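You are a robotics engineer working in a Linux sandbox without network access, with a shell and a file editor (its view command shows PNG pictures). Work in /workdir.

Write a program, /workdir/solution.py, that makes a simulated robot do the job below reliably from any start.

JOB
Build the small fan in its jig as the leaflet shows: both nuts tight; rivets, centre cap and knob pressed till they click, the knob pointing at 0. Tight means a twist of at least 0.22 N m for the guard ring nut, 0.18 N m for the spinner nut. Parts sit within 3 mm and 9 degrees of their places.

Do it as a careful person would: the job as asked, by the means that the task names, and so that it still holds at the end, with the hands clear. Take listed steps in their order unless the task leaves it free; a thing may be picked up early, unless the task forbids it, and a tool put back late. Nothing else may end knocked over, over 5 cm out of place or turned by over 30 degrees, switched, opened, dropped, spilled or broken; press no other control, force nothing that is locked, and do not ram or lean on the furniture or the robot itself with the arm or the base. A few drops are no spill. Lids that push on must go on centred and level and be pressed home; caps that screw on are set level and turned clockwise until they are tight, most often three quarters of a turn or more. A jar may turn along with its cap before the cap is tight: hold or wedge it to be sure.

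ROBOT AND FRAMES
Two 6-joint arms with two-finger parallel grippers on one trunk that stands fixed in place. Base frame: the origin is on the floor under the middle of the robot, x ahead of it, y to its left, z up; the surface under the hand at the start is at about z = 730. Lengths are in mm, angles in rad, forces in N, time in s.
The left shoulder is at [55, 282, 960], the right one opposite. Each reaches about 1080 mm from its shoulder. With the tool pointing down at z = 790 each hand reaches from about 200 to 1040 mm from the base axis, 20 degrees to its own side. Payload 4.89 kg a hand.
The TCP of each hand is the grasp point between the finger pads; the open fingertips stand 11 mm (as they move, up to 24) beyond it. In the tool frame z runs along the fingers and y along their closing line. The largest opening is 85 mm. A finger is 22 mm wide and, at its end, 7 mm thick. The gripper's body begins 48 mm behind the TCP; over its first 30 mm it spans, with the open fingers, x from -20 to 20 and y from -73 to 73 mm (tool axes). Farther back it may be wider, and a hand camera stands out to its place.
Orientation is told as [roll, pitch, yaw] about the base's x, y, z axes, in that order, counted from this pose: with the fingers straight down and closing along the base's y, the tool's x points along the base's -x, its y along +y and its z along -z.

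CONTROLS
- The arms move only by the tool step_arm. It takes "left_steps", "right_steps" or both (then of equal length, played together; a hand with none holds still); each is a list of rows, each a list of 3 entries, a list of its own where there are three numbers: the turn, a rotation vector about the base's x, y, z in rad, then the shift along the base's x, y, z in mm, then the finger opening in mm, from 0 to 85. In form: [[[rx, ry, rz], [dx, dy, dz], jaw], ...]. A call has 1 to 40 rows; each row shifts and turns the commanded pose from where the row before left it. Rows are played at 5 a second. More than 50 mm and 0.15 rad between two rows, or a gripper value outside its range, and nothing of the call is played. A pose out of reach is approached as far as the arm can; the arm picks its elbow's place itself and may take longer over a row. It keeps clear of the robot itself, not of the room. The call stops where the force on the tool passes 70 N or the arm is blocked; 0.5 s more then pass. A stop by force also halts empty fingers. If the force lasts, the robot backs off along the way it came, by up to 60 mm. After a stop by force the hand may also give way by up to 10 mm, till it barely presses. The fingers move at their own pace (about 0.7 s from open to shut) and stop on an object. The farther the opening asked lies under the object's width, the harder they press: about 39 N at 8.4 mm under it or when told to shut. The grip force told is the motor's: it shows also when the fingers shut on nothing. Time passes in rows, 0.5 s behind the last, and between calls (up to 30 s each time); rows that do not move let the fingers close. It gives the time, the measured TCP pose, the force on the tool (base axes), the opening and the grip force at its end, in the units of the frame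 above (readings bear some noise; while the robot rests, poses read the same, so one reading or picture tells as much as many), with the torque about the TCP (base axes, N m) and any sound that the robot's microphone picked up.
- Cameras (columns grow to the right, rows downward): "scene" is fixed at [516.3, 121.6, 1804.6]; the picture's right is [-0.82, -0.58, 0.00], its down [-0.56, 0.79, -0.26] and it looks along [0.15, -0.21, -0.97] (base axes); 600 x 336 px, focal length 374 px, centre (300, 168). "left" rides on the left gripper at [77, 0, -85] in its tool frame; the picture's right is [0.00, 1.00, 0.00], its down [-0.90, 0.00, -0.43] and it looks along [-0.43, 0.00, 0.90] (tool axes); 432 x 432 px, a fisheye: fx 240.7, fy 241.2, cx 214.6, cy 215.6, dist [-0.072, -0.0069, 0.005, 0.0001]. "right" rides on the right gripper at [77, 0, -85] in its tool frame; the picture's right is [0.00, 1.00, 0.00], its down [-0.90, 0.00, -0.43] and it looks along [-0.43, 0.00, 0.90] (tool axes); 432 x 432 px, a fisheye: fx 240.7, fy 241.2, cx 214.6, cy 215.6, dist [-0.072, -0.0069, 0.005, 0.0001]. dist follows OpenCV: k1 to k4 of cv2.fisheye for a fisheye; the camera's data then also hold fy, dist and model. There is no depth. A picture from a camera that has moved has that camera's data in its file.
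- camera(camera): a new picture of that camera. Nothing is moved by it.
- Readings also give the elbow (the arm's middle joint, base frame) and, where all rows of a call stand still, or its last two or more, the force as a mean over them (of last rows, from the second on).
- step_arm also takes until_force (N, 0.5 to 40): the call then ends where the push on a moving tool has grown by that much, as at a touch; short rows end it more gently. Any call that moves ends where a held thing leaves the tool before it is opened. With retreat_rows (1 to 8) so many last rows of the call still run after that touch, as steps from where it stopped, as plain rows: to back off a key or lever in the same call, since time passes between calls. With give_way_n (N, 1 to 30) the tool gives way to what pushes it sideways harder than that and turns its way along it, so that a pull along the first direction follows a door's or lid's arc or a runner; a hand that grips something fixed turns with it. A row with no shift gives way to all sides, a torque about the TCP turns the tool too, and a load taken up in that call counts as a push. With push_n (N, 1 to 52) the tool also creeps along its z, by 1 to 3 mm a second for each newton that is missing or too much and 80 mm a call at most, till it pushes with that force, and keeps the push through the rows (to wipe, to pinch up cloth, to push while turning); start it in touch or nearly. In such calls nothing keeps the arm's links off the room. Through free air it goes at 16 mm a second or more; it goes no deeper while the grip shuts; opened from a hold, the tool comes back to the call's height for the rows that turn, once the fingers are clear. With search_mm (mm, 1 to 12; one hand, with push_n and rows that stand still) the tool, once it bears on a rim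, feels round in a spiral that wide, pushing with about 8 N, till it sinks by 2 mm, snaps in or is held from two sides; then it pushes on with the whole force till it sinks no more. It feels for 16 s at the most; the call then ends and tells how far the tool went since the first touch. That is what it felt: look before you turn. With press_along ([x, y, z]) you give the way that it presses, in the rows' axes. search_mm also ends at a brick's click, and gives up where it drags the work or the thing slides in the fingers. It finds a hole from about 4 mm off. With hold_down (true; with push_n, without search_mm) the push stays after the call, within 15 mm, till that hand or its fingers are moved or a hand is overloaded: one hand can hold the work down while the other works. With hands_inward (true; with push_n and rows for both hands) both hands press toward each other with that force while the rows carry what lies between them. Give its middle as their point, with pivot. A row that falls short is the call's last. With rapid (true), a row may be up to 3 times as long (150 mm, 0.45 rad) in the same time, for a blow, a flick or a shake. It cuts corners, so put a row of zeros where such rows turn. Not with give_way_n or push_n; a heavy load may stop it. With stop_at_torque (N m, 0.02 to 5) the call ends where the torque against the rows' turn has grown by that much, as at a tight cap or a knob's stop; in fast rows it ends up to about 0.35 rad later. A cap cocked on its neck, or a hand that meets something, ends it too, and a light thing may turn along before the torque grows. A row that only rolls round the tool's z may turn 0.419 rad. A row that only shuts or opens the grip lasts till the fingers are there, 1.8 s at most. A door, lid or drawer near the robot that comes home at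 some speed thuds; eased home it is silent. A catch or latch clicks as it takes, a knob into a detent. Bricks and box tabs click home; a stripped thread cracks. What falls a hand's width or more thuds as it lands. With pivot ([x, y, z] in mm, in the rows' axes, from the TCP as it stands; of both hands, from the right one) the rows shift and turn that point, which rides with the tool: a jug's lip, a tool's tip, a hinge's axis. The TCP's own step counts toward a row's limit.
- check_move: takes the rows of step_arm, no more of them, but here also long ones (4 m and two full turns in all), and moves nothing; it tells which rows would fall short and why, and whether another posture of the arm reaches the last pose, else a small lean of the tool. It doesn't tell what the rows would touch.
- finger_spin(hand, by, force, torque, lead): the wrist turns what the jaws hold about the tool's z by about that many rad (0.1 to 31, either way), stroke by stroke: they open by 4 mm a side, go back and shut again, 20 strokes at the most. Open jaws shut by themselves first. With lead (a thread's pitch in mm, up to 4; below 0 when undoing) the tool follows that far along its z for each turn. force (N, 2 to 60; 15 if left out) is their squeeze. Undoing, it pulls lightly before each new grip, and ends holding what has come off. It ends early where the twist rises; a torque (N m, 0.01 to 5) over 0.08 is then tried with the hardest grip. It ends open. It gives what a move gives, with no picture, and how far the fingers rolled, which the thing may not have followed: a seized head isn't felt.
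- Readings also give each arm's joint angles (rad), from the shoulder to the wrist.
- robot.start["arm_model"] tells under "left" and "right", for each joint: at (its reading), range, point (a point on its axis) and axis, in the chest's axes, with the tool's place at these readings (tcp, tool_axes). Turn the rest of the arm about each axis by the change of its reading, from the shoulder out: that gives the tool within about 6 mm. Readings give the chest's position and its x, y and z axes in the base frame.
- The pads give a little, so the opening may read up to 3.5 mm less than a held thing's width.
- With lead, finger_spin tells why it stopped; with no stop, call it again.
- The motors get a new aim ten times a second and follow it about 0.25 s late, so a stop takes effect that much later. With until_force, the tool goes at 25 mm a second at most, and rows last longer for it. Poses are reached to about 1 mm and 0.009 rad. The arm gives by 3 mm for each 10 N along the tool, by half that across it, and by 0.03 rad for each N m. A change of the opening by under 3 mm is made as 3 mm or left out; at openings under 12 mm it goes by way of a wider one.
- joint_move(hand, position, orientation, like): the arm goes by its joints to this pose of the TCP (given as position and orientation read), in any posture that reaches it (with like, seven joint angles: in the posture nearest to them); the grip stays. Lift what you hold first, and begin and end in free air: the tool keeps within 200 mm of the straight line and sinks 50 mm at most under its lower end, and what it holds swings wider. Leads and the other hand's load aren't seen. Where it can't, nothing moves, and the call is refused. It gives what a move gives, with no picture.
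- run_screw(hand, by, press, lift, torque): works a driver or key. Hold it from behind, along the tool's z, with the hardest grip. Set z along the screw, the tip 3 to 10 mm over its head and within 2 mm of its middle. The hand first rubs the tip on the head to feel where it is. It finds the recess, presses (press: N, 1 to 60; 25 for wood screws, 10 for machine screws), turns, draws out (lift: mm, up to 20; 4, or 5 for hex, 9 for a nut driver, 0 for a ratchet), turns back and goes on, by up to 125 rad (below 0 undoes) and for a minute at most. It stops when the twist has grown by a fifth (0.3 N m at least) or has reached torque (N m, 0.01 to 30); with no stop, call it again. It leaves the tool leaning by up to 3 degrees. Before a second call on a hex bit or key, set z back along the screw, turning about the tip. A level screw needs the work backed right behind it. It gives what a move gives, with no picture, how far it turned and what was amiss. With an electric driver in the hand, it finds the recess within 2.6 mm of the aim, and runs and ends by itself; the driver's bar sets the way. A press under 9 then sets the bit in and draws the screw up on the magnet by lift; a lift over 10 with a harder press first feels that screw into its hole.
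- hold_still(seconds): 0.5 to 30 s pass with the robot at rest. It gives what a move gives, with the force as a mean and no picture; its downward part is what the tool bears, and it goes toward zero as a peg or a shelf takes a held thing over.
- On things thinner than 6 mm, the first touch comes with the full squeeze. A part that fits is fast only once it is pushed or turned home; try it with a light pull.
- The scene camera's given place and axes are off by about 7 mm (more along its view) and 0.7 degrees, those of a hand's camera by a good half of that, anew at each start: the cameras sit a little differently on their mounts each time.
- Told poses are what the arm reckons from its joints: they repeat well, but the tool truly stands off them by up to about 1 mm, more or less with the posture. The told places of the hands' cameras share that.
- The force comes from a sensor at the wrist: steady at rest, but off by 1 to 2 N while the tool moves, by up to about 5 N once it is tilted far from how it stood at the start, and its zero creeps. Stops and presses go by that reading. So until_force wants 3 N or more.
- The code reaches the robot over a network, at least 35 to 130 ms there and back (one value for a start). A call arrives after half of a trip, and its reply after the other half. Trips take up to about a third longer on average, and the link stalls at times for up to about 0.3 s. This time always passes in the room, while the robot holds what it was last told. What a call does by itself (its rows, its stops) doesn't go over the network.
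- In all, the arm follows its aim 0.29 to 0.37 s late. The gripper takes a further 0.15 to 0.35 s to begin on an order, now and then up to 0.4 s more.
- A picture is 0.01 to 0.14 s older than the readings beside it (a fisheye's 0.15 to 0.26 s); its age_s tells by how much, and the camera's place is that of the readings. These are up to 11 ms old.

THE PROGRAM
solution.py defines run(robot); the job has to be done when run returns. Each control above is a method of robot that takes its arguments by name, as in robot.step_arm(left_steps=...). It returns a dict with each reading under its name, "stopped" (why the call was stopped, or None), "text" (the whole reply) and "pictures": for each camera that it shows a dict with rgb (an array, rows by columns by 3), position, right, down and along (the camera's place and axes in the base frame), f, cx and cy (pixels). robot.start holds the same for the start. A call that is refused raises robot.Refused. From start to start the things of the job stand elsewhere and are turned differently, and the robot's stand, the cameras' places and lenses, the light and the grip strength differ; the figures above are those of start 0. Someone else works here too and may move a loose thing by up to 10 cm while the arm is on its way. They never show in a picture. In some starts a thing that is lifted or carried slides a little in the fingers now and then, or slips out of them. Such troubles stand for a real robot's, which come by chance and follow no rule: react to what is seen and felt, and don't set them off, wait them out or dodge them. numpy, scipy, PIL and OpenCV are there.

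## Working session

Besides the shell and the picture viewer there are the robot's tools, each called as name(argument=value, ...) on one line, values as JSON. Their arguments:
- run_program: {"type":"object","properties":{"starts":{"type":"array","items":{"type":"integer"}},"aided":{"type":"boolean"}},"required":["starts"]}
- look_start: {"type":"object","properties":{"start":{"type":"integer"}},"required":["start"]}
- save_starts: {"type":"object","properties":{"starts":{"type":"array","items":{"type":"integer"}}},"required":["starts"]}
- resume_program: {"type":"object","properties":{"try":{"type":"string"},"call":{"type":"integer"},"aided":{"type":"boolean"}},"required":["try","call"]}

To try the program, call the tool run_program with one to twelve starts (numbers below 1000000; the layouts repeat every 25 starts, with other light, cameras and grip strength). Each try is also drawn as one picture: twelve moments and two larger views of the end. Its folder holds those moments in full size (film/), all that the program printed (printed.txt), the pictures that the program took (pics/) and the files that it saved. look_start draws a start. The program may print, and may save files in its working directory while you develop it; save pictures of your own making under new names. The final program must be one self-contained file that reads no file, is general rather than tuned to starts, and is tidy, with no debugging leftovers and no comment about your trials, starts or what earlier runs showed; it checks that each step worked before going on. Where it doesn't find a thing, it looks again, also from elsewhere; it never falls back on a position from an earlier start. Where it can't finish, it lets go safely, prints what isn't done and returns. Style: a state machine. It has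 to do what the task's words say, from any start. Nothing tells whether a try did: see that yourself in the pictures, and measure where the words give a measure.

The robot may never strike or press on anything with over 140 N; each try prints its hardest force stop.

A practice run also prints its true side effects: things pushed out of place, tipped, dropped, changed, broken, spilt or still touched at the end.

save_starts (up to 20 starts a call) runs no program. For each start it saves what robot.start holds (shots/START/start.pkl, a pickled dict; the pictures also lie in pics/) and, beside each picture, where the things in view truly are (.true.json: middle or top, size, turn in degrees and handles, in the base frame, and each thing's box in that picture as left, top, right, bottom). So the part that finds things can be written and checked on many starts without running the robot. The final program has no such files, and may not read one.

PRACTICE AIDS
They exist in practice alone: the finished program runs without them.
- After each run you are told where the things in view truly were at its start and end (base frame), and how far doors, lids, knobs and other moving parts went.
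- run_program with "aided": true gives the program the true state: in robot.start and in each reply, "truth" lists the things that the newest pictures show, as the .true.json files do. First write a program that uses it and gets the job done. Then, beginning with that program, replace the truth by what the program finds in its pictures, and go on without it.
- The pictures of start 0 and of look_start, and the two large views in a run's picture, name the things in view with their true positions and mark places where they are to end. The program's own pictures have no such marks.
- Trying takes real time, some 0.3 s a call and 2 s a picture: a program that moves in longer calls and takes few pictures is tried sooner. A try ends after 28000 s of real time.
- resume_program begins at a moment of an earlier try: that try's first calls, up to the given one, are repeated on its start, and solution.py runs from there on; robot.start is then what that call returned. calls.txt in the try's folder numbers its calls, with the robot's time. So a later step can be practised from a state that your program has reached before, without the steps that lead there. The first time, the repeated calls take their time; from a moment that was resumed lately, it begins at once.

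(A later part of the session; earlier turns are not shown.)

```bash
cd /workdir && wc -l src/*.py && cat src/a_base.py src/b_arm.py src/c_vision.py
```

```text
    95 src/a_base.py
   177 src/b_arm.py
   278 src/c_vision.py
    97 src/d_jig.py
   555 src/e_parts.py
   198 src/f_find.py
   245 src/g_cell.py
   208 src/h_plan.py
   535 src/i_job.py
  2388 total
"""Build the small fan in its jig.

Lengths are in mm, angles in rad.  Poses are 4 x 4 matrices.  The jig frame has its origin on the
motor's axis at the height of the table top, with x pointing from the dial to the motor.
"""
from collections import Counter, namedtuple
from copy import copy
from functools import lru_cache
from itertools import product

import cv2
import numpy as np
from scipy.ndimage import map_coordinates, maximum_filter
from scipy.spatial.transform import Rotation

UP = np.array([0.0, 0.0, 1.0])
DOWN_AXES = np.diag([-1.0, 1.0, -1.0])


class Setback(Exception):
    """A step did not work this time; it may be tried again."""


# ---------------------------------------------------------------- poses

def turn(vector):
    return Rotation.from_rotvec(vector).as_matrix()


def pose(position=(0, 0, 0), axes=None, yaw=0.0):
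    T = np.eye(4)
    T[:3, :3] = turn([0, 0, yaw]) if axes is None else axes
    T[:3, 3] = position
    return T


def tool_pose(position, yaw=0.0, lean=0.0, roll=0.0):
    """Fingers down, then leaning forward (away from the hand's camera), then turned by yaw."""
    return pose(position, Rotation.from_euler("xyz", [roll, -lean, yaw]).as_matrix() @ DOWN_AXES)


def inverse(T):
    return pose(-T[:3, :3].T @ T[:3, 3], T[:3, :3].T)


def apply(T, points):
    return np.asarray(points, float) @ T[:3, :3].T + T[:3, 3]


def shifted(T, by):
    return pose(T[:3, 3] + by, T[:3, :3])


def raised(T, height):
    return shifted(T, UP * height)


def nudged(T, step):
    """T moved in its own frame by three lengths and three turns."""
    return T @ pose(step[:3], turn(step[3:]))


def difference(A, B):
    """The shift and the turn, in base axes, that lead from A to B."""
    return B[:3, 3] - A[:3, 3], Rotation.from_matrix(B[:3, :3] @ A[:3, :3].T).as_rotvec()


def distance(A, B):
    return float(np.linalg.norm(A[:3, 3] - B[:3, 3]))


def yaw_of(T):
    return float(np.arctan2(T[1, 0] - T[0, 1], T[0, 0] + T[1, 1]))


def tilt_of(T):
    return float(np.arccos(np.clip(T[2, 2], -1, 1)))


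def level(T, height):
    """T set level at that height."""
    return pose([*T[:2, 3], height], yaw=yaw_of(T))


def wrap(angle, period=2 * np.pi):
    return (angle + period / 2) % period - period / 2


def unit(v):
    return v / (np.linalg.norm(v, axis=-1, keepdims=True) + 1e-12)


def heading(angle):
    return np.stack([np.cos(angle), np.sin(angle), 0 * np.asarray(angle, float)], -1)


# ---------------------------------------------------------------- the arms

CAMERA_PLACE, CAMERA_AXIS = np.array([77.0, 0.0, -85.0]), np.array([-0.43, 0.0, 0.903])
OPEN = 85.0


def fingertip(opening):
    """How far the fingertips stand beyond the TCP; they advance as the linkage closes."""
    swing = (opening / 2 - 4.9) / 57.1
    return 11.0 + 0.93 * (57.1 * np.sqrt(1 - swing ** 2) - 43.0)


@lru_cache(maxsize=None)
def hull(opening):
    """Points on the outside of the gripper and its camera, in the tool frame."""
    tip, half = fingertip(opening), opening / 2
    finger = [(11, half + out, tip - back) for out, back in (
        (0, 0), (3.5, 0), (7, 0), (0, 7), (9, 7), (0, 14), (11, 12), (13, 18), (17, 24), (21, 30))]
    sections = [*finger, (14, half + 24, tip - 36), (20, half + 31, -48), (20, 68, -72),
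                *((20, y, -48) for y in np.arange(0, half + 20, 14))]
    points = [(x * a, y * b, z) for x, y, z in sections for a in (-1, -0.5, 0, 0.5, 1) for b in (-1, 1)]
    around = heading(np.arange(24) * np.pi / 12)
    body = [around * radius + UP * z for radius, z in ((34, -72), (52, -79), (52, -110), (52, -140), (52, -170))]
    box = np.array([(a, b, c) for a in (-20, 0, 20) for b in (-18, 0, 18) for c in (-20, 14)])
    return np.vstack([points, *body, CAMERA_PLACE + box])


# What is left of the arm's length, of the room before the trunk and of the wrist's range (below zero: nothing);
# the last joint's angle; where the wrist's joints and the forearm's end are.
Posture = namedtuple("Posture", "stretch room supple roll wrist")


class Reach:
    """Closed-form reach of one arm in its usual posture, from the robot's arm model."""

    def __init__(self, model, chest):
        points, axes = np.array(model["point"]) + chest, np.array(model["axis"])
        tcp, side = np.array(model["tcp"]) + chest, axes[1]

        def span(a, b):
            return np.linalg.norm(np.cross(b - a, side))

        self.base = points[0]
        self.length = span(points[1], points[3]) + span(points[3], points[4])
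        self.neck = abs((points[6] - points[5]) @ axes[5])
        self.hand = abs((tcp - points[5]) @ axes[6])
        self.offset = (points[6] - points[0]) @ side
        self.roll_limit = model["range"][6][1] - 0.12

    def solve(self, T):
        x, z = T[:3, 0], T[:3, 2]
        centre = T[:3, 3] - self.hand * z
        flat = (centre - self.base)[:2]
        bearing = np.arctan2(flat[1], flat[0]) - np.arcsin(np.clip(self.offset / np.hypot(*flat), -1, 1))
        ahead = heading(bearing)
        across = np.array([-z[2] * ahead[0], -z[2] * ahead[1], z @ ahead])
        axis = unit(across)
        wrist = centre - self.neck * axis
        out, high = (wrist - self.base) @ ahead, wrist[2] - self.base[2]
        roll = np.arctan2(-axis @ T[:3, 1], -axis @ x)
        supple = min(self.roll_limit - abs(roll), np.linalg.norm(across) - 0.45)
        joints = np.array([centre, wrist, wrist - self.offset * heading(bearing + np.pi / 2)])
        return Posture(self.length - np.hypot(out, high), out - 215.0, 200.0 * supple, roll, joints)


class Hand:
    """One arm with its gripper and camera."""

    def __init__(self, robot, name, start):
        self.robot, self.name = robot, name
        self.side = 1 if name == "left" else -1
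        self.reach = Reach(start["arm_model"][name], np.array(start["chest position"]))
        self.mount = np.zeros(6)
        self.jaw, self.clicked = OPEN, False
        self.read(start)
        self.aim = self.at

    def read(self, reply):
        roll, pitch, yaw = reply[self.name + "_orientation"]
        self.at = tool_pose(reply[self.name + "_position"], yaw, -pitch, roll)
        self.force = np.array(reply[self.name + "_wrist_force"])
        self.width = reply[self.name + "_grip_width"]
        self.stopped, self.text = reply["stopped"] or "", reply["text"]
        self.listen(reply)

    def listen(self, reply):
        self.clicked |= any(line.startswith("heard") and ("snap" in line or "click" in line)
                            for line in reply["text"].split("\n"))

    def play(self, path, rest=0, **options):
        """Play the poses as rows, then `rest` still rows.  True if nothing stopped the hand."""
        path = list(path)
        path += [path[-1] if path else self.aim] * rest
        for first in range(0, len(path), 40):
            rows = []
            for T in path[first:first + 40]:
                shift, rotation = difference(self.aim, T)
                shift, rotation = shift.round(1), rotation.round(3)
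                rows.append([rotation.tolist(), shift.tolist(), round(float(self.jaw), 1)])
                self.aim = pose(self.aim[:3, 3] + shift, turn(rotation) @ self.aim[:3, :3])
            self.read(self.robot.step_arm(**{self.name + "_steps": rows}, **options))
            if self.stopped or "out of reach" in self.text:
                self.aim = self.at
                return False
        return True

    def line(self, goal, stride=30.0, start=None):
        start = self.aim if start is None else start
        shift, rotation = difference(start, goal)
        count = int(max(1, np.ceil(np.linalg.norm(shift) / stride), np.ceil(np.linalg.norm(rotation) / 0.12)))
        return [pose(start[:3, 3] + shift * k / count, turn(rotation * k / count) @ start[:3, :3])
                for k in range(1, count + 1)]

    def glide(self, path, rest=2):
        """Follow the poses through free air.  At rest the aim is drawn toward where the hand truly is."""
        if not self.play(path, rest):
            raise Setback(f"the {self.name} hand was held up: {self.stopped or 'out of reach'}")
        if rest >= 2:
            shift, rotation = difference(self.aim, self.at)
            self.aim = pose(self.aim[:3, 3] + shift * (1.0 if np.linalg.norm(shift) > 1.5 else 0.3),
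                            turn(rotation * (1.0 if np.linalg.norm(rotation) > 0.018 else 0.3)) @ self.aim[:3, :3])

    def move(self, goal, stride=30.0, rest=2):
        self.glide(self.line(goal, stride), rest)

    def settle(self, goal, tolerance):
        """Move to the goal, and take out what the joints' dead band leaves by short hops."""
        self.move(goal, 10.0)
        for _ in range(4):
            shift, rotation = difference(self.at, goal)
            if np.linalg.norm(shift[:2]) < tolerance and np.linalg.norm(rotation) < 0.025 * tolerance:
                return
            hop = pose(goal[:3, 3] + UP * 2.5, turn([0, 0, 0.02]) @ goal[:3, :3])
            self.glide([hop, hop, goal])

    def touch(self, way, force, stride=2.0):
        """Shift by the vector till the hand meets something.  True if it did."""
        start = self.aim
        if self.play(self.line(shifted(start, way), stride), until_force=force):
            return False
        if "as was asked" not in self.stopped:
            raise Setback(f"the {self.name} hand was held up: {self.stopped or 'out of reach'}")
        self.aim = shifted(start, unit(way) * (difference(start, self.at)[0] @ unit(way)))
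        return True

    def press(self, force, **options):
        """Push straight down with the force, then ease off.  Returns the pose under the push."""
        self.play([], rest=7, push_n=force, press_along=[0, 0, -1], **options)
        pressed = self.at
        if not self.stopped:
            self.play([], rest=5, push_n=2.0, press_along=[0, 0, -1])
        self.aim = self.at
        return pressed

    def twist(self, angle, stride, pitch=0.0, **options):
        """Turn about the tool's axis, following a thread of that pitch.  True if nothing stopped the hand."""
        turns = np.linspace(0, angle, int(abs(angle) / stride) + 2)[1:]
        return self.play([raised(self.aim @ pose(yaw=a), -a * pitch / (2 * np.pi)) for a in turns],
                         rapid=stride > 0.15, **options)

    def room_to_turn(self, sense):
        """How far the last joint can still turn the tool clockwise (sense 1) or back (sense -1)."""
        return max(0.0, self.reach.roll_limit + sense * self.reach.solve(self.aim).roll)

    def spin(self, **options):
        self.read(self.robot.finger_spin(hand=self.name, **options))
        self.aim, self.jaw = self.at, self.width

    def grip(self, opening):
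        self.jaw = float(np.clip(opening, 0.0, OPEN))
        self.play([], rest=1)

    def picture(self):
        reply = self.robot.camera(camera=self.name)
        self.listen(reply)
        return View(reply["pictures"][self.name], self)

# ---------------------------------------------------------------- pictures and edge fitting

Edge = namedtuple("Edge", "feature points outward along")
LEAST_STEP = {"light": 0.18, "dark": 0.18, "green": 0.07, "grey": 0.09, "lime": 0.07, "black": 0.2, "any": 0.1}


class View:
    """A fisheye picture with the pose of its camera and of the tool that carries it."""

    def __init__(self, picture, hand):
        self.rgb = picture["rgb"]
        self.focal = np.array([picture["f"], picture["fy"]])
        self.centre = np.array([picture["cx"], picture["cy"]])
        self.dist = np.array(picture["dist"])
        left, _, right = np.linalg.svd(np.array([picture["right"], picture["down"], picture["along"]]).T)
        self.told = pose(picture["position"], left @ right)
        self.place(nudged(self.told, hand.mount))
        self.tool, self.opening = hand.at, hand.width
        colour = cv2.GaussianBlur(self.rgb.astype(np.float32), (0, 0), 0.6) + 6
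        r, g, b = colour.transpose(2, 0, 1)
        total = r + g + b
        self.features = {"light": np.log(total), "dark": -np.log(total), "grey": 3 * (b - r) / total,
                         "green": 3 * (g - (r + b) / 2) / total, "lime": 3 * (g - r) / total,
                         "black": -np.log(np.maximum(1.8 * r - b, 0.4 * r))}
        self.free = self.unhidden()
        wood = (self.free > 0) & (self.features["lime"] < -0.1)
        for name, low, high in (("grey", 0.12, 0.36), ("green", 0.1, 0.3), ("black", 0.45, 0.75)):
            over = self.features[name] - (np.median(self.features[name][wood]) if wood.any() else 0.0)
            self.features[name + "ness"] = np.clip((over - low) / (high - low), 0, 1)
        self.features["blackness"] *= self.features["greyness"]

    def place(self, camera):
        self.camera, self.eye = camera, camera[:3, 3]

    def project(self, points, camera=None):
        camera = self.camera if camera is None else camera
        q = (np.asarray(points, float) - camera[:3, 3]) @ camera[:3, :3]
        off = np.hypot(q[..., 0], q[..., 1]) + 1e-9
        angle = np.arctan2(off, q[..., 2])
        bent = angle * (1 + angle ** 2 * np.polyval(self.dist[::-1], np.minimum(angle, 1.4) ** 2))
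        return q[..., :2] * (bent / off)[..., None] * self.focal + self.centre

    def unhidden(self):
        """1 where the picture shows the room: inside the lens's circle and not behind the fingers."""
        height, width = self.rgb.shape[:2]
        free = np.zeros((height, width), np.uint8)
        cv2.circle(free, tuple(int(v) for v in self.centre), 232, 1, -1)
        tip, half = fingertip(self.opening), self.opening / 2
        blocks = [[(x, s * y, z) for x in (-deep, deep) for y in ys for z in zs]
                  for s in (-1, 1) for deep, ys, zs in (
                      (12, (half - 0.5, half + 8.5), (tip + 0.5, tip - 38)),
                      (11, (half + 2, half + 15), (tip - 16, tip - 38)),
                      (15, (half + 2, half + 25), (tip - 34, tip - 60)),
                      (20, (0, half + 33), (-52, -84)))]
        for block in blocks:
            self.blot(free, apply(self.tool, block))
        return cv2.erode(free, np.ones((5, 5), np.uint8), borderValue=0)

    def blot(self, free, points):
        outline = cv2.convexHull(self.project(points).astype(np.float32))
        cv2.fillConvexPoly(free, np.round(outline).astype(np.int32), 0)

    def past(self, *bodies):
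        """This view, without what is hidden behind the bodies, each given by points that span it."""
        view, free = copy(self), np.ones_like(self.free)
        for points in bodies:
            self.blot(free, points)
        view.free = self.free & cv2.erode(free, np.ones((5, 5), np.uint8))
        return view

    def sample(self, feature, pixels):
        return map_coordinates(self.features[feature], [pixels[..., 1], pixels[..., 0]], order=1, mode="nearest")

    def fall(self, feature, inner, outer):
        """How much the feature falls from the inner pixels to the outer; "any" is any change of colour."""
        if feature != "any":
            return self.sample(feature, inner) - self.sample(feature, outer)
        return np.sqrt(sum((weight * self.fall(name, inner, outer)) ** 2
                           for name, weight in (("light", 0.6), ("grey", 1.0), ("green", 1.0))))

    def shows(self, pixels):
        return map_coordinates(self.free, [pixels[..., 1], pixels[..., 0]], order=0, cval=0) > 0

    def normals(self, T, edge):
        """The edge's pixels, and unit vectors across it that point to the outside."""
        pixels = self.project(apply(T, edge.points))
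        along = unit(self.project(apply(T, edge.points + 0.1 * edge.along)) - pixels)
        across = along[:, ::-1] * [1, -1]
        outward = self.project(apply(T, edge.points + 0.1 * edge.outward)) - pixels
        return pixels, across * np.sign(np.sum(across * outward, 1))[:, None]

    def seek(self, T, edge, reach, offset=0.0):
        """Where the feature falls most steeply across the edge, within reach pixels of it."""
        pixels, across = self.normals(T, edge)
        pixels = pixels + offset
        steps = np.arange(-reach - 1, reach + 1.01, 0.25)
        scan = pixels[:, None] + steps[:, None] * across[:, None]
        fall, steps = self.fall(edge.feature, scan[:, :-6], scan[:, 6:]), steps[3:-3]
        best = np.argmax(fall * np.exp(-0.5 * (steps / (1.5 * reach)) ** 2), 1)
        peak = fall[np.arange(len(best)), best]
        weight = np.clip(fall - 0.6 * peak[:, None], 0, None) * (np.abs(steps - steps[best][:, None]) <= 1.5)
        found = pixels + across * (weight @ steps / (weight.sum(1) + 1e-9))[:, None]
        seen = self.shows(pixels) & self.shows(found)
        good = seen & (peak > LEAST_STEP[edge.feature]) & (best > 0) & (best < len(steps) - 1)
        return found, across, good, seen

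    def response(self, T, edges, offsets, slack):
        """How well the picture bears out the edges (0 to 1) within slack pixels, for each of the pixel offsets."""
        total, count = np.zeros(len(offsets)), 0
        for edge in edges:
            pixels, across = self.normals(T, edge)
            at = pixels[None] + offsets[:, None]
            fall = self.fall(edge.feature, at - slack * across, at + slack * across)
            total += (np.clip(fall / (3 * LEAST_STEP[edge.feature]), -0.3, 1) * self.shows(at)).sum(1)
            count += self.shows(pixels).sum()
        return total / max(count, 12)

    def best_offset(self, T, edges, reach, stride=1.0):
        """The shift in the picture that suits the edges best, and how well."""
        steps = np.arange(-reach, reach + 0.1, stride)
        offsets = np.stack(np.meshgrid(steps, steps), -1).reshape(-1, 2)
        scores = self.response(T, edges, offsets, 1.2 if stride < 3 else stride)
        return offsets[np.argmax(scores)], scores.max()

    def plan(self, T, half, cell, features):
        """The features on the plane z = 0 of T as square maps (first index x), and where they are seen."""
        steps = np.arange(-half, half + 0.01, cell)
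        x, y = np.meshgrid(steps, steps, indexing="ij")
        points = apply(T, np.stack([x, y, 0 * x], -1))
        pixels = self.project(points)
        return [self.sample(name, pixels) for name in features], self.shows(pixels), points


def circle(feature, centre, radius, count, inward=False):
    """A level circle whose inside (or, with inward, whose outside) is rich in the feature."""
    angles = (np.arange(count) + 0.5) * 2 * np.pi / count
    radial = heading(angles)
    return Edge(feature, centre + radius * radial, -radial if inward else radial, heading(angles + np.pi / 2))


def segment(feature, start, end, outward, count):
    start, end = np.array(start, float), np.array(end, float)
    share = (np.arange(count)[:, None] + 0.5) / count
    return Edge(feature, start + share * (end - start), np.tile(np.array(outward, float), (count, 1)),
                np.tile(unit(end - start), (count, 1)))


def polygon(feature, corners, spacing, closed=True):
    """The sides of a nearly level polygon that is rich in the feature; corners run anticlockwise."""
    corners = np.array(corners, float)
    sides = list(zip(corners, np.roll(corners, -1, 0)))
    return [segment(feature, a, b, np.cross(unit(b - a), UP), max(1, round(np.linalg.norm(b - a) / spacing)))
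            for a, b in (sides if closed else sides[:-1])]


def subset(edge, keep):
    return Edge(edge.feature, edge.points[keep], edge.outward[keep], edge.along[keep])


def joined(edges):
    """One edge for each feature."""
    names = sorted({edge.feature for edge in edges if len(edge.points)})
    return [Edge(name, *(np.vstack([edge[k] for edge in edges if edge.feature == name]) for k in (1, 2, 3)))
            for name in names]


def repeated(edges, times):
    """The edges at each of `times` equal turns about z."""
    turns = [turn([0, 0, 2 * np.pi * k / times]) for k in range(times)]
    return [Edge(edge.feature, *(part @ R.T for part in edge[1:])) for R in turns for edge in edges]


def drum(feature, radius, bottom, top, eye, count=48):
    """The outline of an upright cylinder as seen from the eye."""
    edges = []
    for z, face_seen in ((top, eye[2] > top), (bottom, eye[2] < bottom)):
        rim = circle(feature, UP * z, radius, count)
        wall_seen = np.sum(rim.outward * (eye - rim.points), 1) > 0
        outward = rim.outward if face_seen else rim.outward * 0 + UP * np.sign(z - (top + bottom) / 2)
        edges.append(subset(rim._replace(outward=outward), wall_seen != face_seen))
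    return edges + flanks(feature, (radius, bottom), (radius, top), eye, 2 * np.pi * radius / count)


def flanks(feature, lower, upper, eye, spacing):
    """The two sides of a steep cone between two rings (radius, height), as seen from the eye."""
    away = np.hypot(eye[0], eye[1])
    if away < 1.5 * upper[0]:
        return []
    count = max(2, int((upper[1] - lower[1]) / spacing * away / np.linalg.norm(eye)))
    sides = [heading(np.arctan2(eye[1], eye[0]) + sign * np.arccos(upper[0] / away)) for sign in (-1, 1)]
    return [segment(feature, side * lower[0] + UP * lower[1], side * upper[0] + UP * upper[1], side, count)
            for side in sides]


def block(feature, lower, upper, eye, spacing):
    """The outline of a box between two corners, as seen from the eye."""
    bounds, edges, axes = np.array([lower, upper], float), [], np.eye(3)
    seen = np.array([eye < bounds[0], eye > bounds[1]])
    for along, (a, b) in enumerate(((1, 2), (0, 2), (0, 1))):
        for i, j in ((0, 0), (0, 1), (1, 0), (1, 1)):
            if seen[i, a] != seen[j, b]:
                ends = bounds * axes[along] + bounds[i] * axes[a] + bounds[j] * axes[b]
                outward = (2 * i - 1) * axes[a] + (2 * j - 1) * axes[b]
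                edges.append(segment(feature, *ends, outward, round(np.ptp(bounds[:, along]) / spacing)))
    return edges


def beside(edges, eye, radius, bottom, top):
    """The parts of the edges that are seen neither before nor behind an upright cylinder."""
    kept = []
    for edge in edges:
        ray = edge.points - eye
        limits = np.sort((np.array([bottom, top]) - eye[2]) / (ray[:, 2:] + 1e-9), 1)
        nearest = np.clip(-(ray[:, :2] @ eye[:2]) / (np.sum(ray[:, :2] ** 2, 1) + 1e-9), *limits.T)
        kept.append(subset(edge, np.linalg.norm(eye[:2] + nearest[:, None] * ray[:, :2], axis=1) > radius))
    return kept


def solve(misses, sigma, start, scale):
    """Robust Gauss-Newton: the parameters that make the misses (pixels) small, given their priors."""
    x, sigma = np.array(start, float), np.asarray(sigma, float)
    for _ in range(3):
        miss = misses(x)
        slope = np.stack([(misses(x + 1e-3 * step) - miss) / 1e-3 for step in np.diag(sigma)], 1)
        weight = 1 / (1 + (miss / scale) ** 2) / 0.6 ** 2
        normal = slope.T @ (slope * weight[:, None]) + np.eye(len(x))
        x = x - sigma * np.linalg.solve(normal, slope.T @ (weight * miss) + x / sigma)
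    return x


def fit(views, shape, guess, sigma, reaches=(4, 3, 2, 1.5), search=0, about=None):
    """The pose near the guess at which the shape's edges lie on those of the views, and the share that does.

    shape(eye) gives the edges that are seen from a place in the shape's frame.  sigma tells how far
    the pose may differ from the guess, along and about the axes of the pose `about` (else its own).
    With search, each view is first scanned that many pixels around the guess.
    """
    about = guess if about is None else about
    inner, x, share = inverse(about) @ guess, np.zeros(6), 0.0
    for number, reach in enumerate(reaches):
        T, sought, seen_count = nudged(about, x) @ inner, [], 0
        for view in views:
            edges = joined(shape(apply(inverse(T), view.eye)))
            offset = view.best_offset(T, edges, search)[0] if search and number == 0 else 0.0
            for edge in edges:
                found, across, good, seen = view.seek(T, edge, reach, offset)
                sought.append((view, edge.points[good], found[good], across[good]))
                seen_count += seen.sum()

        def misses(step):
            moved = nudged(about, step) @ inner
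            return np.concatenate([np.sum((view.project(apply(moved, points)) - found) * across, 1)
                                   for view, points, found, across in sought])

        if sum(len(item[1]) for item in sought) < 8:
            return T, 0.0
        x = solve(misses, sigma, x, 0.3 * (reach + (search if number == 0 else 0)))
        share = np.sum(np.abs(misses(x)) < 0.9) / max(seen_count, 20)
    return nudged(about, x) @ inner, float(share)


def disc_mean(image, radius, inner=-1.0):
    """The mean of the map over a disc (or ring) around each cell; radii are in cells."""
    steps = np.arange(-int(radius), int(radius) + 1)
    away = np.hypot(*np.meshgrid(steps, steps))
    kernel = ((away <= radius) & (away > inner)).astype(np.float32)
    return cv2.filter2D(image.astype(np.float32), -1, kernel / kernel.sum(), borderType=cv2.BORDER_CONSTANT)


def peaks(score, spacing, least, most=4):
    """The highest cells of the map, no two of them nearer than the spacing."""
    score, found = cv2.GaussianBlur(score.astype(np.float32), (0, 0), 1.0), []
    while len(found) < most and score.max() > least:
        found.append(np.unravel_index(np.argmax(score), score.shape))
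        cv2.circle(score, (int(found[-1][1]), int(found[-1][0])), int(spacing), 0.0, -1)
    return found
```

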